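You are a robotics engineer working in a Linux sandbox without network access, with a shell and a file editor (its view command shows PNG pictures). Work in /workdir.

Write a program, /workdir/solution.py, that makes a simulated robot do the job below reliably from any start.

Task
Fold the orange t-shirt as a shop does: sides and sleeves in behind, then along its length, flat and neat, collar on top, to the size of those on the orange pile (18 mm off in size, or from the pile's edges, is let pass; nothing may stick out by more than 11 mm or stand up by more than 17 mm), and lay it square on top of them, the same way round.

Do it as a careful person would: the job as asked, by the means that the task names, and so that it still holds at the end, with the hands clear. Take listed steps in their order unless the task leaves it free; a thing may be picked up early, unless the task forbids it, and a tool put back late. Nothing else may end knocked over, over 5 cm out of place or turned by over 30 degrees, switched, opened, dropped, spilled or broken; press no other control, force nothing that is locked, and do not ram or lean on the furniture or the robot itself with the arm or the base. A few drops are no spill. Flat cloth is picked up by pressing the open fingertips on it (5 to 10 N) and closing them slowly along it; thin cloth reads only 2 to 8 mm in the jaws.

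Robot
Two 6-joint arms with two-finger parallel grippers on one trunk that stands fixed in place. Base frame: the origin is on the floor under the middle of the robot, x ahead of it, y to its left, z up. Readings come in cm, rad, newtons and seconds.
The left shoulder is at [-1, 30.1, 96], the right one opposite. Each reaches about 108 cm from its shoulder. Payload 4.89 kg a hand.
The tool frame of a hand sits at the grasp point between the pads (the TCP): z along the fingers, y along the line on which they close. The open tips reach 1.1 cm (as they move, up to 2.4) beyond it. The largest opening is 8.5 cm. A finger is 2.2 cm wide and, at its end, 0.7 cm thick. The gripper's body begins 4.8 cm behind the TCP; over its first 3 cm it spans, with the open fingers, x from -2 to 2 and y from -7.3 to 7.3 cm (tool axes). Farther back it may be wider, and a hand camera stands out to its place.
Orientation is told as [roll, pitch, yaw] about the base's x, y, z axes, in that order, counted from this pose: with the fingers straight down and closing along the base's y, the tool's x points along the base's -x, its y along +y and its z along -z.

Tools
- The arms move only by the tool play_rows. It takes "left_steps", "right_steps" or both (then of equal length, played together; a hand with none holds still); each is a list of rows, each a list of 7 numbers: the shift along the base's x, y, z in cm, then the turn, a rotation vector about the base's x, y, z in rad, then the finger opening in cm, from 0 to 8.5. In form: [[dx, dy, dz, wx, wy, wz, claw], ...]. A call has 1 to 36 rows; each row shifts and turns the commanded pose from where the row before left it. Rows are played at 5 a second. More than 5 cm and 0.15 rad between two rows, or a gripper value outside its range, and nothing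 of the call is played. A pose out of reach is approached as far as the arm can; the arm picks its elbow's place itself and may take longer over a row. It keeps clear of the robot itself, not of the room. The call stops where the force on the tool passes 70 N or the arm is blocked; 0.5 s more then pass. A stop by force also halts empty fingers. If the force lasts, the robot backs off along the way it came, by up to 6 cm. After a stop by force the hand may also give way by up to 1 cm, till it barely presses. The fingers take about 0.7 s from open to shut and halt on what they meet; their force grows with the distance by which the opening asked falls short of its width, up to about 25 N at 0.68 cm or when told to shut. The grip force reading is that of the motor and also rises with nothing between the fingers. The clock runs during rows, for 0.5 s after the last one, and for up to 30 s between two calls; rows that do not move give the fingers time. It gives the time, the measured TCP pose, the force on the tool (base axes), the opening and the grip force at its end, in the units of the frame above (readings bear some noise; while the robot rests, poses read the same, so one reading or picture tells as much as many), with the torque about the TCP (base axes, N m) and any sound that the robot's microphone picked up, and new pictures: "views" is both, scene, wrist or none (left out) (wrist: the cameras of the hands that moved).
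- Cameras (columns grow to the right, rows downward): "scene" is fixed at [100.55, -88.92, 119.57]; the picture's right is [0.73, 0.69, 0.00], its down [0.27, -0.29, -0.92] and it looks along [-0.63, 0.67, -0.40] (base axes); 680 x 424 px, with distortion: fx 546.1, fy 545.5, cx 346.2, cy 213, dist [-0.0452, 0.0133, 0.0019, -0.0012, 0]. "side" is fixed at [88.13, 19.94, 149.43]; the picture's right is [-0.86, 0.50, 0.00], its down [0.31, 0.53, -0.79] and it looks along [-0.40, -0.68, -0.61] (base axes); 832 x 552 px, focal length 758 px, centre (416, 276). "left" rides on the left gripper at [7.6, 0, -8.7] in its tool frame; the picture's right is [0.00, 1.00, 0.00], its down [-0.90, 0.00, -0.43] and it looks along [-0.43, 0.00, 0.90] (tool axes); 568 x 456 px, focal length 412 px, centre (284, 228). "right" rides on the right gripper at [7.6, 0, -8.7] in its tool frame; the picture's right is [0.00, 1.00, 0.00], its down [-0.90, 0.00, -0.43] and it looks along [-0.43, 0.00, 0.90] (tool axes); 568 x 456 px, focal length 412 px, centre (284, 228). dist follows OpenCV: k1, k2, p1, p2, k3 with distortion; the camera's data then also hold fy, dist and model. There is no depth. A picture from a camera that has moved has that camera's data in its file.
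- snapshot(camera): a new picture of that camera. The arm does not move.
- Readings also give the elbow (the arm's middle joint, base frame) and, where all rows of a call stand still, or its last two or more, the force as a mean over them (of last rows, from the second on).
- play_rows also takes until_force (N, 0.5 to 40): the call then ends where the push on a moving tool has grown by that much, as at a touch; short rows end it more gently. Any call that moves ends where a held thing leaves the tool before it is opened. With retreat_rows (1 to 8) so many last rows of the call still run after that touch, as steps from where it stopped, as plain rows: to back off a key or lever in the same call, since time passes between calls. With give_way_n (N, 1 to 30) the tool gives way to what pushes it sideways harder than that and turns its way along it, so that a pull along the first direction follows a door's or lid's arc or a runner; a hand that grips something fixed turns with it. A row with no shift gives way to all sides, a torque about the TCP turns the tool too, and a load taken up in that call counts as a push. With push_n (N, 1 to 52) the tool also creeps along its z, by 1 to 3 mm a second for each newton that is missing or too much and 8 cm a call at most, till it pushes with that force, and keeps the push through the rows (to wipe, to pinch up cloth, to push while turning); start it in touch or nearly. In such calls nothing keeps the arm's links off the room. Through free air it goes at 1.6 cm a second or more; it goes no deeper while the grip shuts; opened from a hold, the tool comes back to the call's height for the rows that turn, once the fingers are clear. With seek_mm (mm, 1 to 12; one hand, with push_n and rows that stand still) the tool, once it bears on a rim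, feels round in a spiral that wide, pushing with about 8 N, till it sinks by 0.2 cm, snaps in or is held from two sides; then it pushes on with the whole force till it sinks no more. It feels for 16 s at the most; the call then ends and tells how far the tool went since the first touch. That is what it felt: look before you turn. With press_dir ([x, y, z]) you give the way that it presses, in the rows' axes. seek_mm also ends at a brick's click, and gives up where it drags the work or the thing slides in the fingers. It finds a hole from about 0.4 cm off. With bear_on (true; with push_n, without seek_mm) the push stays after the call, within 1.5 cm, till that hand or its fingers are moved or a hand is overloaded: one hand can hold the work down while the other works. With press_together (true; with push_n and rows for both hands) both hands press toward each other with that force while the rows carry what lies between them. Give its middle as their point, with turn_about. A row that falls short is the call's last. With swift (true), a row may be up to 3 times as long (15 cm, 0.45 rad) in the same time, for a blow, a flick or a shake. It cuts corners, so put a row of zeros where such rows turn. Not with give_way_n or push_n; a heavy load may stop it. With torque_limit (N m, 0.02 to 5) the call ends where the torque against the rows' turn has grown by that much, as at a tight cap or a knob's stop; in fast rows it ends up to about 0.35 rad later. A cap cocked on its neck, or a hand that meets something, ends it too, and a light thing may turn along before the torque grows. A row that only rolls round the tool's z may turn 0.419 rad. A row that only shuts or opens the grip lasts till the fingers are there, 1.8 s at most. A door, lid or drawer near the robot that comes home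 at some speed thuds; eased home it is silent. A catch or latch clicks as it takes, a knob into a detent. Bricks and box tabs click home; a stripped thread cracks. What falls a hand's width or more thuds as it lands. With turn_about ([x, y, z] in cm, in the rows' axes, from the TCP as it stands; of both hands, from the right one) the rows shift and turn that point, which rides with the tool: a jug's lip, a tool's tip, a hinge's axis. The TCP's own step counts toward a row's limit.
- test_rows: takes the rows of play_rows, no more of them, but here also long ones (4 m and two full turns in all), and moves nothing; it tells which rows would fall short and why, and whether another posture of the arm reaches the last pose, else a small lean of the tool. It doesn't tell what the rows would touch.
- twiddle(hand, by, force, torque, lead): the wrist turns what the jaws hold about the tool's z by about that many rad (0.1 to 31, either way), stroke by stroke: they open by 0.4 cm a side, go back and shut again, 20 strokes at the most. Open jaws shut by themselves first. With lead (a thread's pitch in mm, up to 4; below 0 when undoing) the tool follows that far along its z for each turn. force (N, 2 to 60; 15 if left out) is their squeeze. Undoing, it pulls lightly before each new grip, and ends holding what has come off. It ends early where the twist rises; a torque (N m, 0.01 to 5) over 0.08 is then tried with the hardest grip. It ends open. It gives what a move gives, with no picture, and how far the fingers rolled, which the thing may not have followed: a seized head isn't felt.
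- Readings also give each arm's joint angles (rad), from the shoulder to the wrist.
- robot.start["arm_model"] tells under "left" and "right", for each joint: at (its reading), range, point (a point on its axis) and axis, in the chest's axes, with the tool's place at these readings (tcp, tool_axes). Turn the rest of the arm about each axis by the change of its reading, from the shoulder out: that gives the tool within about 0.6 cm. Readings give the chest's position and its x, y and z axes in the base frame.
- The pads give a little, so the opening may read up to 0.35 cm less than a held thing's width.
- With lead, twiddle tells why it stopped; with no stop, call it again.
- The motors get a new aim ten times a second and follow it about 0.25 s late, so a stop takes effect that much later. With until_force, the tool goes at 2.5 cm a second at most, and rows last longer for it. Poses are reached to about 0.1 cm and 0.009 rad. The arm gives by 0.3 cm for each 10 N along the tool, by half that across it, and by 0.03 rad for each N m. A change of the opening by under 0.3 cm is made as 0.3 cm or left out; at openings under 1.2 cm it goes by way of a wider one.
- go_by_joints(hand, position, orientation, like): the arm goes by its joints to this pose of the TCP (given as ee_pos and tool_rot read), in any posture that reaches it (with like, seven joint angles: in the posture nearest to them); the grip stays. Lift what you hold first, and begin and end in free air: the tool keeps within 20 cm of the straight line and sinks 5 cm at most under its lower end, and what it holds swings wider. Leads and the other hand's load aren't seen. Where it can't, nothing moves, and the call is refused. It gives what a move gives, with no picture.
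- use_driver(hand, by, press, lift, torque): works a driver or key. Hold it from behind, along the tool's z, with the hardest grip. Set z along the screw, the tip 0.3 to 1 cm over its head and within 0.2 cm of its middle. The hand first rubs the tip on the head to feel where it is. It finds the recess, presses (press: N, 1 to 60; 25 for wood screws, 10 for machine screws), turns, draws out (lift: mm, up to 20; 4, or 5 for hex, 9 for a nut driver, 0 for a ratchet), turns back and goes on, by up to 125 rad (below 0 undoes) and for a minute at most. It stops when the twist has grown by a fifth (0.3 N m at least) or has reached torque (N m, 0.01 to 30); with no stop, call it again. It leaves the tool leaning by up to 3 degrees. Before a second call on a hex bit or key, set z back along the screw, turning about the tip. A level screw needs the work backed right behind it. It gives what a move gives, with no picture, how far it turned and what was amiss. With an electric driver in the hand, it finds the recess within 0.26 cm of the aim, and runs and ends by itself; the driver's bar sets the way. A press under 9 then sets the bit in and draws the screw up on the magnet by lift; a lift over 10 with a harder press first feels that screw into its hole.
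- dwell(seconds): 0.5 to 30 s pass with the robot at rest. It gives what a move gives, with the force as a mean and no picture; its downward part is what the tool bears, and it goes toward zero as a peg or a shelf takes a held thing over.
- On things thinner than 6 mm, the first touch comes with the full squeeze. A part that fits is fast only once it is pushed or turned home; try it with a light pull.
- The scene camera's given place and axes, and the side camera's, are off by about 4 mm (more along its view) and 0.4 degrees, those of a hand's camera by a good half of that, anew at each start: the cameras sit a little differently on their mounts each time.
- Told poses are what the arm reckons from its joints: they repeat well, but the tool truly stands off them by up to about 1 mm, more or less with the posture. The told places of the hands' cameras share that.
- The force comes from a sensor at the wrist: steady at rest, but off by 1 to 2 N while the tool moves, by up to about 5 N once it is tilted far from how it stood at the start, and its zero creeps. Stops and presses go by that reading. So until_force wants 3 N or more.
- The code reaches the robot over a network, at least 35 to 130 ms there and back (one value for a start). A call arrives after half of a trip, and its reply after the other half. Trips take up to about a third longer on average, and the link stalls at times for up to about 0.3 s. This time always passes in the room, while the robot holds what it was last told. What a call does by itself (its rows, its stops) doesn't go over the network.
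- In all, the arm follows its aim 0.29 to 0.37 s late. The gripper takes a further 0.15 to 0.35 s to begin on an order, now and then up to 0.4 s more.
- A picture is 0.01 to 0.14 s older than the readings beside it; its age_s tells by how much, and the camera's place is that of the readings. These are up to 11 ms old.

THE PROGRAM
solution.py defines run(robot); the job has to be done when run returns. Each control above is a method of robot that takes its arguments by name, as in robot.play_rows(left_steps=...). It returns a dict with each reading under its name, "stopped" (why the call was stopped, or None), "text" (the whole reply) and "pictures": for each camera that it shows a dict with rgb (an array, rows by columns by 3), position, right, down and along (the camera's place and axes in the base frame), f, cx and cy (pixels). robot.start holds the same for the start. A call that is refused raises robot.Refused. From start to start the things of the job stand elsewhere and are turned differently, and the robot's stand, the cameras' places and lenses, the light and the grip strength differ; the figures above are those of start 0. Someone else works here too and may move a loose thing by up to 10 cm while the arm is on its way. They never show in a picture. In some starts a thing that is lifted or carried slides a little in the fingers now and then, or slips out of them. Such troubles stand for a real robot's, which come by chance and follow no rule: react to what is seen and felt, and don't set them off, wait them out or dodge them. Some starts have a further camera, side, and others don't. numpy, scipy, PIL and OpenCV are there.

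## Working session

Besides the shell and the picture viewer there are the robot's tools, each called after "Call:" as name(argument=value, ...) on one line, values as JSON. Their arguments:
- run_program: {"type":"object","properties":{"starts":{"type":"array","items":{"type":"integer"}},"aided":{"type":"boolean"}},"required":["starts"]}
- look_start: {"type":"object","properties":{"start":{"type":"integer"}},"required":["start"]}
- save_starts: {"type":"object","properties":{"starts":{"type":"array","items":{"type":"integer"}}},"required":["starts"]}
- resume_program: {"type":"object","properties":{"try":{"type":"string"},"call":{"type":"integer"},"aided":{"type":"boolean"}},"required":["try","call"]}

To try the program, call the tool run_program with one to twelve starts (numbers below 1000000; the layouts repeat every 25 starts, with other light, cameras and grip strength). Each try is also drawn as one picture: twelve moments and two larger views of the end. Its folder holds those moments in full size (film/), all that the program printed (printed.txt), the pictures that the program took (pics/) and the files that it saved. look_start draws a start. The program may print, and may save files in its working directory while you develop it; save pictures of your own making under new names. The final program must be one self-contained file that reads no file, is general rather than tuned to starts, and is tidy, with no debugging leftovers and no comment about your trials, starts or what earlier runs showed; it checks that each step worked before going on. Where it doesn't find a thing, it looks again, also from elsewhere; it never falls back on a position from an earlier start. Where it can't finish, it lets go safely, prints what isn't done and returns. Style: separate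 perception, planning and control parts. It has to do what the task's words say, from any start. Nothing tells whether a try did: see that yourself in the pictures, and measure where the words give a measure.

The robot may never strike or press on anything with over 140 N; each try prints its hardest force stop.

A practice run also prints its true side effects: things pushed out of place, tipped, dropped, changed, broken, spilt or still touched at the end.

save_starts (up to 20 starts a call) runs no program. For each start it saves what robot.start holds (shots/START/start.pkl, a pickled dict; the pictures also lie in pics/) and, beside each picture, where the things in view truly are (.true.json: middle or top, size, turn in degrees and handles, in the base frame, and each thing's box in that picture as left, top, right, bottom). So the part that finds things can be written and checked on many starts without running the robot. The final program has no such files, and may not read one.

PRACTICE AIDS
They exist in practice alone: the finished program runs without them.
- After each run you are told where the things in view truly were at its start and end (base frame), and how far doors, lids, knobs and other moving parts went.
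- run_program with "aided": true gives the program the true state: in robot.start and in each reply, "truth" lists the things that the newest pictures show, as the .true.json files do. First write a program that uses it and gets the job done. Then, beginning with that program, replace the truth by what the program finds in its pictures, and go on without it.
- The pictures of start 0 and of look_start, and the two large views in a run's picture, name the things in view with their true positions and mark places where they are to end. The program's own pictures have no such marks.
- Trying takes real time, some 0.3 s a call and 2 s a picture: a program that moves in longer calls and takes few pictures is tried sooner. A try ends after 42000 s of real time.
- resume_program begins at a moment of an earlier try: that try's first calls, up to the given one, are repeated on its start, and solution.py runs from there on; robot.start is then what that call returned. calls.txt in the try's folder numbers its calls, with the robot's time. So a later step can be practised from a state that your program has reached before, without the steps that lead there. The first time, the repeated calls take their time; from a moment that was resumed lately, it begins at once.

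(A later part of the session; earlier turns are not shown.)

```bash
cd /workdir && ls && cat build.sh && wc -l dev/*.py solution.py && cat dev/d_job.py
```

```text
__pycache__
build.sh
dev
old
pics
runs
shots
solution.py
start0
tools
view
#!/bin/sh
cd /workdir
cat dev/a_geom.py dev/b_percep.py dev/b2_shape.py dev/p_plan.py dev/c_control.py dev/d_job.py "$@" > solution.py
python3 -m py_compile solution.py
    90 dev/a_geom.py
   302 dev/b2_shape.py
   176 dev/b_percep.py
   292 dev/c_control.py
   273 dev/d_job.py
    15 dev/e1.py
   128 dev/e10.py
     5 dev/e2.py
   138 dev/e3.py
    54 dev/e4.py
    74 dev/e5.py
    24 dev/e6.py
    61 dev/e7.py
    62 dev/e8.py
    28 dev/e9.py
    59 dev/f_exp.py
    14 dev/f_full.py
    21 dev/f_nudge.py
    11 dev/f_nudge0.py
    18 dev/f_push.py
     8 dev/f_survey.py
   111 dev/job0.py
   120 dev/job1.py
    41 dev/lib0.py
   616 dev/p_plan.py
   126 dev/x_debug.py
  1749 solution.py
  4616 total


# ---------------------------------------------------------------- the job
ATTEMPTS, MOVES, OPENING_MOVES, PATTING_ROUNDS = 15, 90, 14, 3


class Job:
    """Looks, plans and acts in turn, and checks what each step has brought."""

    def __init__(self, robot):
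        self.arms = Arms(robot)
        self.hands = Hands(self.arms)
        self.table = self.pile = self.pile_top = self.pile_home = self.cloth = None
        self.moves, self.on_pile = 0, False

    def demand(self, flaws):
        """Stops the attempt at the worst flaw, if that is too bad. As the moves run out, a slight one is only returned."""
        worst = max(flaws, key=flaws.get)
        if flaws[worst] > np.interp(self.moves, (0.55 * MOVES, MOVES), (1.0, 1.4)):
            raise Mishap(worst)
        return worst if flaws[worst] > 1 else None

    def overview(self, shift=0.0):
        z = self.hands.table_z
        places = {hand: (42, y + shift, z + 55) for hand, y in self.hands.lanes.items()}
        return TopView(self.hands.photograph(places, 48) + self.hands.photograph(places, 76), z + 0.5)

    def survey(self):
        """Finds the table, the pile and the heaped shirt."""
        for shift in (0, -9, 9):
            view = self.overview(shift)
            blobs = sorted(view.blobs()[:2], key=pile_likeness)
            if len(blobs) == 2 and pile_likeness(blobs[1]) > 0.85:
                break
        else:
            raise Mishap("the shirt and the pile can't be made out")
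        heap = points_of(blobs[0]).mean(0)
        near, far, left = table_bounds(view, heap)
        near = near or points_of(view.seen)[:, 0].min() + 8
        self.table = Table(self.hands.table_z, near, far or near + 70, left or self.hands.lanes["left"] + 40)
        self.table.z = self.hands.table_z = self.hands.feel("left", bare_spot(view, self.table, ARM_BASE["left"] + (45, -15)))
        self.pile = box_round(blobs[1])
        self.pile_top = self.hands.feel("right", self.pile.frame.origin)
        self.find_pile()
        self.look(heap)

    def relief(self):
        """The heights of what lies on the pile."""
        x, y = self.pile.frame.origin
        places = [(x - 4, y + 10), (x - 13, y + 3), (x - 4, y - 6)]
        pictures = [self.hands.photograph({"right": at_height(place, self.table.z + 40)}, x + 6)[0] for place in places]
        return Relief(pictures, self.pile.frame, self.pile_top - 4, self.pile_top + 6)

    def view_pile(self, z):
        """The view from above the pile and the cloth that is nearest to its place."""
        x, y = middle = self.pile.frame.origin
        view = TopView(self.hands.photograph({"right": (x - 2, y, self.table.z + 40)}, x + 5), z)
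        view = view if view.blobs() else self.overview()
        blobs = view.blobs()
        if not blobs:
            raise Mishap("the pile is out of sight")
        return view, min(blobs, key=lambda blob: distance(points_of(blob), middle).min())

    def find_pile(self):
        """Measures the pile anew; returns whether it was seen clear of other cloth."""
        for _ in range(3):
            view, blob = self.view_pile(self.pile_top - 1.2)
            if pile_likeness(blob) < 0.85:
                return False
            before, self.pile = self.pile, folded_shirt_box(view, blob)
            if distance(before.frame.origin, self.pile.frame.origin) < 3:
                break
        return True

    def look(self, middle, height=0.5):
        """Takes the loose shirt in from above."""
        z = self.table.z
        for _ in range(3):
            places = {hand: (middle[0] - 3, SIDE[hand] * max(SIDE[hand] * middle[1] + 15, -8), z + 48) for hand in HANDS}
            view = TopView(self.hands.photograph(places, middle[0] - 6) + self.hands.photograph(places, middle[0] + 10), z + height)
            if view.misses(self.pile):
                self.hands.make_way("left")
                self.find_pile()
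            pile = self.pile.outside(MAP_XY) < 3
            blobs = view.blobs(pile) or self.overview().blobs(pile)
            if not blobs:
                raise Mishap("the shirt is out of sight")
            self.cloth = Cloth(view, blobs[0])
            if view.shows_all_of(blobs[0]):
                return
            middle = self.cloth.middle

    def make(self, move):
        self.moves += 1
        self.hands.perform(move)

    def perform(self, move):
        """Makes a move on the table and looks at what has come of it."""
        self.make(move)
        self.look(move.outcome, move.height)

    def free_place(self):
        return free_place(self.table, self.pile)

    def width(self):
        """The width to fold to, which allows for the bulge of the folds."""
        return self.pile.size[0] - 0.4

    def locate(self, up, low, high):
        """The frame of the shirt, which must be neatly folded in at u = low and u = high."""
        frame = self.cloth.locate(up, low, high)
        self.demand(long_flaws(self.cloth, frame, low, high))
        return frame

    def fold_first_side(self):
        """Takes the shirt up and lays it down till it is flat, then folds one side in behind. Returns that move."""
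        done, failed = [], []
        for _ in range(OPENING_MOVES):
            move = opening_move(self.cloth, self.width(), self.table, self.pile, done, failed)
            try:
                self.perform(move)
                if move.name == "crease":
                    return move
                done, failed = [*done, move], []
            except Mishap as mishap:
                done, failed = done if isinstance(mishap, EmptyPinch) else [], [*failed, move]
                self.hands.put_down(self.free_place())
                self.look(self.cloth.middle)
        raise Mishap("the shirt would not lie flat")

    def fold_second_side(self, first):
        """Folds the other side and its sleeve in behind; the shirt lies face down for that."""
        line = np.sign(first.release.way @ normal_of(first.up)) * self.width() / 2
        frame = self.locate(first.up, *sorted((line, -line * np.inf)))
        move = side_fold(self.cloth, frame, -line, self.table)
        self.perform(move)
        return move

    def fold_length(self, second):
        """Folds the shirt along its length, which brings the collar on top."""
        strip = self.locate(second.up, -self.width() / 2, self.width() / 2)
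        drawing = drawing_move(self.cloth, strip, self.table, self.pile)
        if drawing:
            self.perform(drawing)
            strip = self.locate(strip.up, -self.width() / 2, self.width() / 2)
        move = length_fold(self.cloth, strip, self.table)
        self.perform(move)
        return move

    def package(self, fold):
        """The rectangle of the folded shirt on the table, which must be neat."""
        package = self.cloth.box(fold.up)
        self.demand(package_flaws(self.cloth, package, self.pile.size))
        return package

    def slide_pile(self, way, length):
        """Slides the pile along one of its axes and sees where it has got to."""
        self.hands.make_way("left")
        self.hands.push("right", self.pile, way, length)
        self.pile.frame.origin += length * way
        seen = box_round(self.view_pile(self.pile_top - 1.2)[1])
        self.pile = Box(Frame(seen.frame.origin, seen.frame.axis_nearest(self.pile.frame.up)), self.pile.size)

    def restore_pile(self):
        """Slides the pile back if it has been fetched."""
        for _ in range(4 if self.pile_home is not None else 0):
            offset = self.pile_home - self.pile.frame.origin
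            way = self.pile.frame.axis_nearest(offset)
            if np.linalg.norm(offset) < 2.5:
                self.pile_home = None
                return
            self.slide_pile(way, way @ offset)
        if self.pile_home is not None:
            raise Mishap("the pile is not back in its place")

    def stack(self, fold):
        """Lays the folded shirt on the pile, which is first fetched nearer if the left hand can't get to it."""
        package = self.package(fold)
        self.hands.make_way("left")
        measured, shift = self.find_pile(), reaching_shift(self.pile, self.pile_top)
        if measured and shift:
            self.pile_home = self.pile.frame.origin.copy() if self.pile_home is None else self.pile_home
            self.slide_pile(self.pile.frame.side, shift)
            measured = self.find_pile()
            self.look(package.frame.origin, fold.height)
            package = self.package(fold)
        if not measured:
            raise Mishap("the pile can't be measured")
        self.on_pile = True
        self.make(stack_move(self.cloth, package, self.pile, self.pile_top, self.table))

    def insist(self, step, previous):
        """Does a step that follows a move; if its pinch catches nothing, looks again and does it anew."""
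        for _ in range(2):
            try:
                return step(previous)
            except EmptyPinch:
                self.hands.put_down(self.free_place())
                self.look(self.cloth.middle, previous.height)
        return step(previous)

    def stack_flaws(self):
        return outline_flaws(Cloth(*self.view_pile(self.pile_top + 1.3)), self.pile)

    def smooth(self):
        """Pats down what stands up on the pile; returns the relief that remains."""
        relief, curled = self.relief(), scooped_spots(self.pile, self.pile_top + 3.5)
        for _ in range(PATTING_ROUNDS):
            places = relief.peaks(flat_level(relief, self.pile_top) + 0.7)[:5] + curled
            if not places or places[0][2] > self.pile_top + 5.5:
                break
            self.hands.pat("right", places, angle_of(self.pile.frame.up))
            relief, curled = self.relief(), []
        return relief

    def neaten(self):
        """Pats the shirt on the pile flat, unless it lies too badly for that to help. Returns a flaw that is left, or None."""
        self.hands.make_way("left")
        self.demand({name: flaw / 1.35 for name, flaw in self.stack_flaws().items() if name != "a part sticks out"})
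        return self.demand(height_flaws(self.smooth(), self.pile, self.pile_top) | self.stack_flaws())

    def start_over(self):
        """Gets the shirt back on the table and finds it."""
        self.hands.put_down(self.free_place())
        if self.on_pile:
            self.hands.make_way("left")
            spot = self.relief().spot_above(self.pile_top + 0.6)
            if spot is not None:
                self.make(unstack_move(spot[:2], spot[2] - 1.5 - self.table.z, self.table, self.pile))
            self.on_pile = False
        self.restore_pile()
        self.look(self.free_place())

    def attempt(self):
        """Goes through the whole job once. Returns a flaw that is left, or None."""
        if self.cloth:
            self.start_over()
        else:
            self.survey()
        move = self.fold_first_side()
        for step in (self.fold_second_side, self.fold_length, self.stack):
            move = self.insist(step, move)
        flaw = self.neaten()
        if self.pile_home is None:
            return flaw
        self.restore_pile()
        return self.neaten()

    def do(self):
        """Returns what is not done, or None."""
        for number in range(1, ATTEMPTS + 1):
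            try:
                return self.attempt()
            except Mishap as mishap:
                print(f"Attempt {number} fell short: {mishap}.")
                if number == ATTEMPTS or self.moves >= MOVES:
                    return str(mishap)

    def finish(self):
        """Leaves the pile in its place and the hands empty and clear. Returns what is not done, or None."""
        try:
            if self.cloth:
                self.hands.put_down(self.free_place())
                self.restore_pile()
            self.hands.make_way(*HANDS)
        except Mishap as mishap:
            return str(mishap)


def run(robot):
    job = Job(robot)
    undone = [trouble for trouble in (job.do(), job.finish()) if trouble]
    print(f"The job is not done as asked: {'; '.join(undone)}." if undone else "The shirt lies folded on the pile.")
```

```bash
cd /workdir && cat dev/a_geom.py dev/b_percep.py dev/b2_shape.py
```

```text
"""Unfolds a heaped t-shirt, folds it as a shop does and lays it on the pile.

Lengths are in cm and angles in rad, in the robot's base frame.
"""
import contextlib
import functools
import itertools
from dataclasses import dataclass, replace

import cv2
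import numpy as np
from scipy import ndimage, optimize, stats
from scipy.spatial.transform import Rotation

HANDS = ("left", "right")
SIDE = {"left": 1, "right": -1}
UP = np.array([0.0, 0.0, 1.0])


class Mishap(Exception):
    """A step did not go as it should."""


class EmptyPinch(Mishap):
    """The fingers shut on nothing."""


# ---------------------------------------------------------------- geometry
def unit(v):
    v = np.asarray(v, float)
    return v / np.maximum(np.linalg.norm(v, axis=-1, keepdims=True), 1e-9)


def normal_of(v):
    """The plane vector turned a quarter turn to the left."""
    return np.array([-v[1], v[0]])


def heading(angle):
    return np.stack([np.cos(angle), np.sin(angle)], -1)


def angle_of(v):
    return np.arctan2(v[..., 1], v[..., 0])


def wrap(angle, period=2 * np.pi):
    return (angle + period / 2) % period - period / 2


def distance(a, b):
    return np.linalg.norm(np.asarray(a) - b, axis=-1)


def at_height(xy, z):
    xy = np.asarray(xy, float)[..., :2]
    return np.concatenate([xy, np.broadcast_to(z, xy.shape[:-1])[..., None]], -1)


class Frame:
    """A place and a direction on the table: v runs along `up`, u to the left of it."""

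    def __init__(self, origin, up):
        self.origin, self.up = np.array(origin, float), unit(up)
        self.side = normal_of(self.up)

    def direction(self, uv):
        uv = np.asarray(uv, float)
        return uv[..., :1] * self.side + uv[..., 1:] * self.up

    def axis_nearest(self, way):
        return max((self.up, -self.up, self.side, -self.side), key=lambda axis: axis @ way)

    def world(self, uv):
        return self.origin + self.direction(uv)

    def local(self, xy):
        offset = np.asarray(xy, float) - self.origin
        return np.stack([offset @ self.side, offset @ self.up], -1)


@dataclass
class Box:
    """A rectangle round the origin of a frame: width along u, length along v."""
    frame: Frame
    size: np.ndarray

    def outside(self, xy):
        """How far points lie outside it, below zero inside."""
        return (np.abs(self.frame.local(xy)) - self.size / 2).max(-1)


# ---------------------------------------------------------------- perception
CELL = 0.25
MAP_X, MAP_Y = (12.0, 124.0), (-112.0, 96.0)
MAP_SHAPE = (int((MAP_X[1] - MAP_X[0]) / CELL), int((MAP_Y[1] - MAP_Y[0]) / CELL))


def cell_to_xy(rows, cols):
    return np.stack([MAP_X[1] - np.asarray(rows) * CELL, MAP_Y[1] - np.asarray(cols) * CELL], -1)


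def xy_to_cell(xy):
    xy = np.asarray(xy, float)
    return (MAP_X[1] - xy[..., 0]) / CELL, (MAP_Y[1] - xy[..., 1]) / CELL


MAP_XY = cell_to_xy(*np.indices(MAP_SHAPE))


def project(picture, points):
    offset = np.asarray(points, float) - picture["position"]
    depth = np.maximum(offset @ picture["along"], 1e-3)
    u = picture["f"] * (offset @ picture["right"]) / depth + picture["cx"]
    v = picture["f"] * (offset @ picture["down"]) / depth + picture["cy"]
    return np.clip(np.stack([u, v], -1) - 0.5, -10, 2000).astype(np.float32)


def clear_of_fingers(picture):
    """The pixels of a hand camera that the open fingers don't cover."""
    height, width = picture["rgb"].shape[:2]
    clear = np.ones((height, width), np.uint8)
    outline = np.array([(-0.32, 0.125), (-0.44, 0.125), (-0.8, 0.45), (-0.8, 0.7), (-0.44, 0.7), (-0.305, 0.3)])
    for side in (1, -1):
        corners = outline * (side, 1) * picture["f"] + (picture["cx"], picture["cy"])
        cv2.fillPoly(clear, [corners.astype(np.int32)], 0)
    clear[:2] = clear[-2:] = clear[:, :2] = clear[:, -2:] = 0
    return clear


def flatten(picture, z):
    """A hand camera's picture laid on the level plane z, and how steeply it sees each cell."""
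    points = at_height(MAP_XY, z)
    pixels = project(picture, points)
    rgb = cv2.remap(np.asarray(picture["rgb"]), pixels, None, cv2.INTER_LINEAR)
    seen = cv2.remap(clear_of_fingers(picture), pixels, None, cv2.INTER_NEAREST)
    offset = picture["position"] - points
    return rgb, seen * offset[..., 2] / np.linalg.norm(offset, axis=-1)


def orange(rgb):
    r, g, b = np.moveaxis(cv2.GaussianBlur(rgb, (0, 0), 0.6).astype(np.float32), -1, 0)
    return (r - g > 0.17 * (r + g)) & (r - b > 0.3 * (r + b)) & (r > 28)


def disc(radius):
    size = 2 * int(round(radius / CELL)) + 1
    return cv2.getStructuringElement(cv2.MORPH_ELLIPSE, (size, size))


def grown(mask, radius):
    change = cv2.dilate if radius > 0 else cv2.erode
    return change(mask.astype(np.uint8), disc(abs(radius))) > 0


class TopView:
    """The table from above, joined from hand-camera pictures."""

    def __init__(self, pictures, z):
        self.layers, steepness = map(np.array, zip(*(flatten(p, z) for p in pictures)))
        self.rgb = np.take_along_axis(self.layers, steepness.argmax(0)[None, ..., None], 0)[0]
        self.covered = steepness > 0
        self.seen = self.covered.any(0)
        self.rgb[~self.seen] = 0
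        self.orange = orange(self.rgb) & self.seen
        self.pale = self.seen & (self.rgb[..., 2] > 0.6 * self.rgb[..., 0])

    def blobs(self, without=False, least_area=120.0):
        """The patches of orange cloth, largest first."""
        labels, _ = ndimage.label(grown(grown(self.orange > without, 0.3), -0.3))
        areas = np.bincount(labels.ravel()) * CELL ** 2
        return [ndimage.binary_fill_holes(labels == i) for i in np.argsort(-areas) if i and areas[i] > least_area]

    def shows_all_of(self, mask):
        return self.seen[grown(mask, 0.75)].all()

    def misses(self, box):
        """Whether bare table shows where a box of cloth should be."""
        return (self.seen & ~self.orange & (box.outside(MAP_XY) < -3)).sum() * CELL ** 2 > 25


def points_of(mask):
    return MAP_XY[mask]


def table_bounds(view, inside):
    """Near, far and left edge of the light table top round a place on it; None for one that isn't seen."""
    brightness = np.log(np.array([cv2.GaussianBlur(layer.mean(2), (0, 0), 1.0) for layer in view.layers]) + 5)
    brightness[~np.array([grown(seen & ~grown(view.orange, 3), -1) for seen in view.covered])] = np.nan
    row, col = (int(c) for c in xy_to_cell(inside))

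    def edge(lanes, start, step):
        drops = (lanes - np.roll(lanes, -6 * step, 0)).reshape(len(lanes), -1)
        score = np.array([np.nanmedian(drop) if np.isfinite(drop).sum() > 30 else 0 for drop in drops])
        index = np.arange(start, len(score) - 7 if step > 0 else 7, step)
        hits = np.flatnonzero(score[index] > 0.12)
        if not len(hits):
            return None
        first = index[hits[0]:hits[0] + 8]
        return first[score[first].argmax()] + 3 * step

    lengthwise = np.moveaxis(brightness[:, :, max(col - 120, 0):col + 80], 1, 0)
    crosswise = np.moveaxis(brightness[:, max(row - 60, 0):row + 80], 2, 0)
    edges = ((MAP_X, edge(lengthwise, row, 1)), (MAP_X, edge(lengthwise, row, -1)), (MAP_Y, edge(crosswise, col, -1)))
    return [None if cell is None else limits[1] - cell * CELL for limits, cell in edges]


def weave_of(picture):
    """The fine pattern in a hand camera's picture."""
    grey = np.log(np.asarray(picture["rgb"], np.float32)[..., :2].sum(2) + 10)
    return (cv2.GaussianBlur(grey, (0, 0), 0.5) - cv2.GaussianBlur(grey, (0, 0), 3)) * clear_of_fingers(picture)


class Relief:
    """The heights of the orange cloth round a frame's origin, found by matching its weave between pictures."""
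    STEP, REACH = 0.125, 18.0

    def __init__(self, pictures, frame, lowest, highest):
        axis = np.arange(-self.REACH, self.REACH, self.STEP)
        self.uv = np.stack(np.meshgrid(axis, axis, indexing="ij"), -1)
        self.xy, self.pictures = frame.world(self.uv), pictures
        levels, weaves = np.arange(lowest, highest, 0.1), [weave_of(p) for p in pictures]
        agreement = np.array([self.agreement(weaves, z) for z in levels])
        self.z = ndimage.median_filter(levels[agreement.argmax(0)], 5)
        inside = [cv2.erode(orange(np.asarray(p["rgb"])).astype(np.uint8), np.ones((5, 5), np.uint8)) | 1 - clear_of_fingers(p)
                  for p in pictures]
        self.known = (agreement.max(0) > 0.3) & np.all(self.laid(inside, self.z), 0)

    def laid(self, images, z):
        return [cv2.remap(image, project(p, at_height(self.xy, z)), None, cv2.INTER_LINEAR) for image, p in zip(images, self.pictures)]

    def agreement(self, weaves, z):
        """How well the pictures agree about each cell if it lies at the level z: 1 is fully."""
        def blur(image, radius):
            return cv2.GaussianBlur(image, (0, 0), radius / self.STEP) + 1e-7

        layers = [layer / np.sqrt(blur(layer ** 2, 0.4) + 1e-6) for layer in self.laid(weaves, z)]
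        return (blur(sum(layers) ** 2, 0.6) / blur(sum(layer ** 2 for layer in layers), 0.6) - 1) / (len(layers) - 1)

    def heights(self, half_size):
        """The known heights within a rectangle round the origin."""
        heights = self.z[self.known & (np.abs(self.uv) < half_size).all(-1)]
        if len(heights) * self.STEP ** 2 < 20:
            raise Mishap("the cloth's height can't be seen")
        return heights

    def top(self):
        """The level of the cloth's top."""
        return np.median(self.heights(9))

    def peaks(self, level):
        """The places (x, y, z) that stand above a level, highest first."""
        z, places = ndimage.median_filter(np.where(self.known & (np.abs(self.uv) < 14).all(-1), self.z, 0), 5), []
        while z.max() > level:
            cell = np.unravel_index(z.argmax(), z.shape)
            near = distance(self.xy, self.xy[cell])
            places.append(at_height(self.xy[(near < 2) & (z > z[cell] - 0.25)].mean(0), z[cell]))
            z[near < 4.5] = 0
        return places

    def spot_above(self, level):
        """The place (x, y, z) deepest inside the cloth that lies above a level; None if there is hardly any."""
        raised = self.known & (self.z > level)
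        share = cv2.GaussianBlur(raised.astype(np.float32), (0, 0), 3 / self.STEP) * raised
        cell = np.unravel_index(share.argmax(), share.shape)
        return at_height(self.xy[cell], self.z[cell]) if share[cell] > 0.25 else None


# The shirt lying flat, in cm: u across it, v from the hem toward the collar.
HEM_CORNER, CUFF_CORNER, COLLAR_CORNER = np.array([17.0, 0.0]), np.array([26.5, 34.0]), np.array([5.5, 46.4])
HALF_OUTLINE = np.array([HEM_CORNER, (16.5, 27.5), (19.3, 26.0), CUFF_CORNER, (14.5, 42.0), (6.4, 45.4), COLLAR_CORNER, (0, 45.1)])
OUTLINE = np.vstack([HALF_OUTLINE, HALF_OUTLINE[-2::-1] * (-1, 1)])
SHIRT_MIDDLE, PRINT_MIDDLE = np.array([0.0, 23.5]), np.array([0.0, 27.0])
MIRROR = np.array([-1, 1])


def shirt_top(u):
    """How far the shirt reaches from its hem at a distance from its middle line."""
    return np.interp(np.abs(u), *HALF_OUTLINE[:2:-1].T)


def distance_field(mask):
    """Signed distance in cm from a mask's border, below zero inside."""
    return ((ndimage.distance_transform_edt(~mask) - ndimage.distance_transform_edt(mask)) * CELL).astype(np.float32)


def sample(field, rows, cols):
    return ndimage.map_coordinates(field, [rows, cols], order=1, mode="nearest")


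def outline_field():
    canvas = np.zeros((320, 320), np.uint8)
    cv2.fillPoly(canvas, [np.round((OUTLINE - SHIRT_MIDDLE + 40) / CELL * 16).astype(np.int32)], 1, shift=4)
    return distance_field(canvas > 0) + CELL / 2


OUTLINE_FIELD = outline_field()


def outside_shirt(uv):
    """How far points of the shirt's own plane lie outside its outline."""
    cells = (uv - SHIRT_MIDDLE + 40) / CELL
    return sample(OUTLINE_FIELD, cells[..., 1], cells[..., 0])


class Drape:
    """The shirt on the table, doubled over along one crease at most."""

    def __init__(self, centre, angle, crease_angle=0.0, crease_offset=99.0):
        self.frame = Frame(np.asarray(centre) - SHIRT_MIDDLE[1] * heading(angle), heading(angle))
        self.crease_normal, self.crease_offset = heading(crease_angle), crease_offset
        self.match = 0.0

    def beyond_crease(self, uv):
        return (uv - SHIRT_MIDDLE) @ self.crease_normal - self.crease_offset

    def mirrored(self, uv):
        return uv - 2 * self.beyond_crease(uv)[..., None] * self.crease_normal

    def place(self, uv):
        """Where points of the shirt lie on the table."""
        uv = np.asarray(uv, float)
        return self.frame.world(np.where(self.beyond_crease(uv)[..., None] > 0, self.mirrored(uv), uv))

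    def cover(self, xy, softness):
        """1 where the shirt covers the table, 0 elsewhere."""
        uv = self.frame.local(xy)
        outside = np.maximum(self.beyond_crease(uv), np.minimum(outside_shirt(uv), outside_shirt(self.mirrored(uv))))
        return np.clip(0.5 - outside / softness, 0, 1)


COARSE_GRID = np.stack(np.meshgrid(*[np.arange(-36, 36.1, 1.5)] * 2), -1).reshape(-1, 2)


@functools.cache
def drape_catalogue():
    """Outlines of the shirt with all sorts of creases, each centred on its own middle."""
    entries, covers = [], []
    for crease_angle in np.radians(np.arange(0, 360, 6)):
        for offset in np.arange(0, 29, 1.5):
            weights = Drape((0, 0), 0, crease_angle, offset).cover(COARSE_GRID, 1.5)
            centre = -weights @ COARSE_GRID / weights.sum()
            entries.append((centre, crease_angle, offset))
            covers.append(Drape(centre, 0, crease_angle, offset).cover(COARSE_GRID, 1.5))
    return entries, np.array(covers, np.float32)


def refine_drape(mask_field, points, guess):
    """Adjusts a drape's numbers (angles are scaled to cm at 20 cm) till it covers the mask best."""
    seen = np.clip(0.5 - sample(mask_field, *xy_to_cell(points)), 0, 1)

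    def build(p):
        return Drape(p[:2], p[2] / 20, *((p[3] / 20, p[4]) if len(p) > 3 else ()))

    def mismatch(p):
        cover = build(p).cover(points, 1.0)
        return np.abs(cover - seen).sum() / np.maximum(cover, seen).sum()

    simplex = np.vstack([guess, guess + 1.2 * np.eye(len(guess))])
    result = optimize.minimize(mismatch, guess, method="Nelder-Mead", options=dict(initial_simplex=simplex, xatol=0.05, fatol=1e-4))
    drape = build(result.x)
    drape.match = 1 - result.fun
    return drape


def fit_drapes(mask):
    """The flat shirt that explains a mask best, and the best creased ones."""
    field, middle = distance_field(mask), points_of(mask).mean(0)
    points = MAP_XY[::4, ::4][field[::4, ::4] < 9]
    angles = np.radians(np.arange(0, 360, 5))
    turned = np.array([np.clip(0.5 - sample(field, *xy_to_cell(Frame(middle, heading(a)).world(COARSE_GRID[:, ::-1])))
                               / 1.5, 0, 1) for a in angles], np.float32)
    entries, covers = drape_catalogue()
    common = covers @ turned.T
    matches = common / (covers.sum(1)[:, None] + turned.sum(1) - common)
    creased = []
    for _ in range(6):
        entry, turn = np.unravel_index(matches.argmax(), matches.shape)
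        centre, crease_angle, offset = entries[entry]
        start = Frame(middle, heading(angles[turn])).world(centre[::-1])
        creased.append(refine_drape(field, points, np.array([*start, 20 * angles[turn], 20 * crease_angle, offset])))
        matches[:, np.abs(wrap(angles - angles[turn])) < 0.3] = 0
    flat = max((refine_drape(field, points, np.array([*middle, 20 * a])) for a in np.arange(6) * np.pi / 3), key=lambda d: d.match)
    return flat, sorted(creased, key=lambda d: -d.match)


@dataclass
class Corner:
    """A corner of the cloth's outline; `fill` is 0.25 at a right angle and 0.5 at a straight edge."""
    tip: np.ndarray
    inward: np.ndarray
    fill: float


def corners_of(mask, radius=3.5):
    kernel = disc(radius).astype(np.float32)
    fill = cv2.filter2D(mask.astype(np.float32), -1, kernel / kernel.sum())
    border = mask & ~grown(mask, -CELL)
    tips, fills, points = points_of(border), fill[border], points_of(mask)
    corners = []
    for i in np.argsort(fills):
        if fills[i] > 0.42 and corners:
            break
        if fills[i] <= fills[distance(tips, tips[i]) < 3].min() and all(distance(c.tip, tips[i]) > 3 for c in corners):
            inward = unit(points[distance(points, tips[i]) < radius].mean(0) - tips[i])
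            corners.append(Corner(tips[i], inward, float(fills[i])))
    return corners


class Cloth:
    """What a view from above tells about the loose shirt."""

    def __init__(self, view, mask):
        self.mask, self.points, self.pale = mask, points_of(mask), view.pale
        self.middle = self.points.mean(0)
        self.corners = corners_of(mask)
        self.print_points = points_of(grown(grown(mask, -1) & view.pale, -CELL))

    def drapes(self):
        return fit_drapes(self.mask)

    def face_up(self, drape):
        """Whether the part of a drape that is not doubled over shows its front; None if that can't be told."""
        shown = (distance(self.print_points, drape.place(PRINT_MIDDLE)) < 11).sum() * CELL ** 2
        overlaid = outside_shirt(drape.mirrored(PRINT_MIDDLE[None]))[0] < 2 or abs(drape.beyond_crease(PRINT_MIDDLE)) < 4
        if shown < 22 and overlaid:
            return None
        return bool(shown > 10) == bool(drape.beyond_crease(PRINT_MIDDLE) < 0)

    def extent(self, frame, axis, sign, across, band=0.6):
        """The outermost u (axis 0) or v (axis 1) of the cloth at a value of the other; 0 where there is none."""
        local = frame.local(self.points)
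        lane = local[np.abs(local[:, 1 - axis] - across) < band, axis]
        return sign * (sign * lane).max() if len(lane) else 0.0

    def profile(self, frame, axis, sign, spots):
        return np.array([self.extent(frame, axis, sign, spot) for spot in spots])

    def locate(self, up, low, high):
        """The shirt's frame, given roughly its `up` and that it is folded in at u = low and u = high (or infinity)."""
        shape = COARSE_GRID + SHIRT_MIDDLE
        shape = shape[(outside_shirt(shape) < 0) & (low < shape[:, 0]) & (shape[:, 0] < high)]
        frame = Frame(self.middle - Frame((0, 0), up).direction(shape.mean(0)), up)
        creases = [u for u in (low, high) if np.isfinite(u)]
        sides, spots = (creases, np.arange(4, 40, 3.0)) if creases else ((-16.8, 16.8), np.arange(4, 23, 2.0))
        for _ in range(3):
            offsets = np.mean([self.profile(frame, 0, np.sign(u), spots) - u for u in sides], 0)
            slope, offset = stats.siegelslopes(offsets, spots)
            frame = Frame(frame.world((offset, 0)), frame.direction((slope, 1)))
            frame = Frame(frame.world((0, np.median(self.profile(frame, 1, -1, np.arange(-8, 9, 2))))), frame.up)
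        return frame

    def collar_offset(self, frame):
        """How far to the left of a flat shirt's middle line its collar lies."""
        spots = np.arange(-9, 9.1, 1.0)

        def misfit(offset):
            errors = self.profile(frame, 1, 1, spots + offset) - shirt_top(spots)
            return np.abs(errors - np.polyval(np.polyfit(spots, errors, 1), spots)).mean()

        return min(np.arange(-4, 4.1, 0.25), key=misfit)

    def match(self, frame, low, high):
        """How well the cloth covers the outline of a shirt folded in at u = low and u = high."""
        uv = frame.local(MAP_XY[::2, ::2]).reshape(-1, 2)
        wanted, seen = (outside_shirt(uv) < 0) & (low < uv[:, 0]) & (uv[:, 0] < high), self.mask[::2, ::2].ravel()
        return (wanted & seen).sum() / (wanted | seen).sum()

    def flat_frame(self):
        """The shirt's frame if its body lies flat, whatever the sleeves do; else None."""
        flat = self.drapes[0]
        if flat.match < 0.8:
            return None
        frame = self.locate(flat.frame.up, -np.inf, np.inf)
        across, along = np.array([-14.0, -10, -5.5, 0, 5.5, 10, 14]), (3, 8, 14, 20)
        flaws = [self.profile(frame, 1, -1, across), self.profile(frame, 1, 1, across[2:5]) - shirt_top(across[2:5]),
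                 self.profile(frame, 0, 1, along) - self.profile(frame, 0, -1, along) - 33.5]
        return frame if np.abs(np.concatenate(flaws)).max() < 3.0 else None

    def box(self, up):
        """The rectangle round a folded shirt, with v nearest to `up`."""
        frame = box_round(self.mask).frame
        frame = Frame(frame.origin, frame.axis_nearest(up))
        spots = np.arange(-7, 8, 2.0)
        sides = [self.profile(frame, 0, sign, spots) for sign in (-1, 1)]
        frame = Frame(frame.origin, frame.direction((stats.siegelslopes(np.mean(sides, 0), spots)[0], 1)))
        low, high = (np.array([np.median(self.profile(frame, 0, sign, spots)), self.extent(frame, 1, sign, 0, 8)]) for sign in (-1, 1))
        return Box(Frame(frame.world((low + high) / 2), frame.up), high - low)


def box_round(mask):
    """The least rectangle round a mask."""
    centre, size, degrees = cv2.minAreaRect(points_of(mask).astype(np.float32))
    return Box(Frame(centre, heading(np.radians(degrees))), np.array(size[::-1]))


def pile_likeness(mask):
    """How well a blob fills a rectangle of about a folded shirt's size."""
    size = box_round(mask).size
    return mask.sum() * CELL ** 2 / size.prod() if 17 < size.min() and size.max() < 31 else 0.0


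def folded_shirt_box(view, mask):
    """The rectangle of a folded shirt, with v toward the end where the collar's seams show."""
    box = box_round(mask)
    grey = np.log(view.rgb[..., 0].astype(np.float32) + 5)
    seams = np.abs(cv2.GaussianBlur(grey, (0, 0), 1.0) - cv2.GaussianBlur(grey, (0, 0), 4.0))
    ways = []
    for sign in (1, -1):
        ways += [Box(Frame(box.frame.origin, sign * box.frame.up), box.size),
                 Box(Frame(box.frame.origin, sign * box.frame.side), box.size[::-1])]
    plain = grown(mask, -2.2)

    def collar_signs(way):
        return seams[plain & (distance(MAP_XY, way.frame.world((0, way.size[1] / 2 - 3))) < 5.5)].mean()

    return max((w for w in ways if w.size[1] > w.size[0] - 0.5), key=collar_signs)


# Flaws are told by name as multiples of what is let pass.
def long_flaws(cloth, frame, low, high):
    """The flaws of a shirt that should be folded in at u = low and u = high (or infinity)."""
    flaws = {"the outline is wrong": (1 - cloth.match(frame, low, high)) / 0.15,
             "the hem is crooked": np.abs(cloth.profile(frame, 1, -1, np.arange(-8, 9, 2))).max() / 1.9}
    for u, name in ((low, "right"), (high, "left")):
        if np.isfinite(u):
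            flaws[f"the {name} fold is crooked"] = np.abs(cloth.profile(frame, 0, np.sign(u), np.arange(3, 43, 3)) - u).max() / 1.5
        else:
            edge = np.abs(cloth.profile(frame, 0, np.sign(u), np.arange(3, 23, 3)))
            flaws[f"the {name} side is uneven"] = np.abs(edge - HEM_CORNER[0]).max() / 3.3
    return flaws


def print_flaw(cloth, box):
    shown = (cloth.pale & (box.outside(MAP_XY) < -2)).sum() * CELL ** 2
    return {"the front isn't on top": 8 / max(shown, 1)}


def package_flaws(cloth, package, size):
    """The flaws of the folded shirt on the table."""
    sides = [sign * cloth.profile(package.frame, 0, sign, np.arange(-9, 10, 2)) for sign in (1, -1)]
    return {"the size is wrong": np.abs(package.size - size).max() / 1.35,
            "a side is crooked": np.abs(np.array(sides) - package.size[0] / 2).max() / 1.1, **print_flaw(cloth, package)}


def flat_level(relief, pile_top):
    """The level of the top of a shirt that lies flat on the pile."""
    return min(relief.top(), pile_top + 2.2)


def outline_flaws(cloth, pile):
    """The flaws that the shirt on the pile shows from above."""
    frame = cloth.box(pile.frame.up).frame
    local = frame.local(cloth.points)
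    jut = max((sign * local[:, axis]).max() - np.median(sign * cloth.profile(frame, axis, sign, np.arange(-8, 9)))
              for axis, sign in ((0, 1), (0, -1), (1, 1)))
    return {"the size on the pile is wrong": np.abs(np.ptp(local, axis=0) - pile.size).max() / 1.7,
            "it overhangs the pile": pile.outside(cloth.points).max() / 1.55, "a part sticks out": jut / 1.1, **print_flaw(cloth, pile)}


def height_flaws(relief, pile, pile_top):
    """The flaws in the heights of the shirt on the pile."""
    level = flat_level(relief, pile_top)
    hump = max((z - level for _, _, z in relief.peaks(level + 0.5)), default=0.0)
    bare = np.mean(relief.heights(pile.size / 2 - 1.4) < pile_top + 0.2)
    return {"it leaves the pile bare": bare / 0.015, "a part stands up": hump / 1.05}
```

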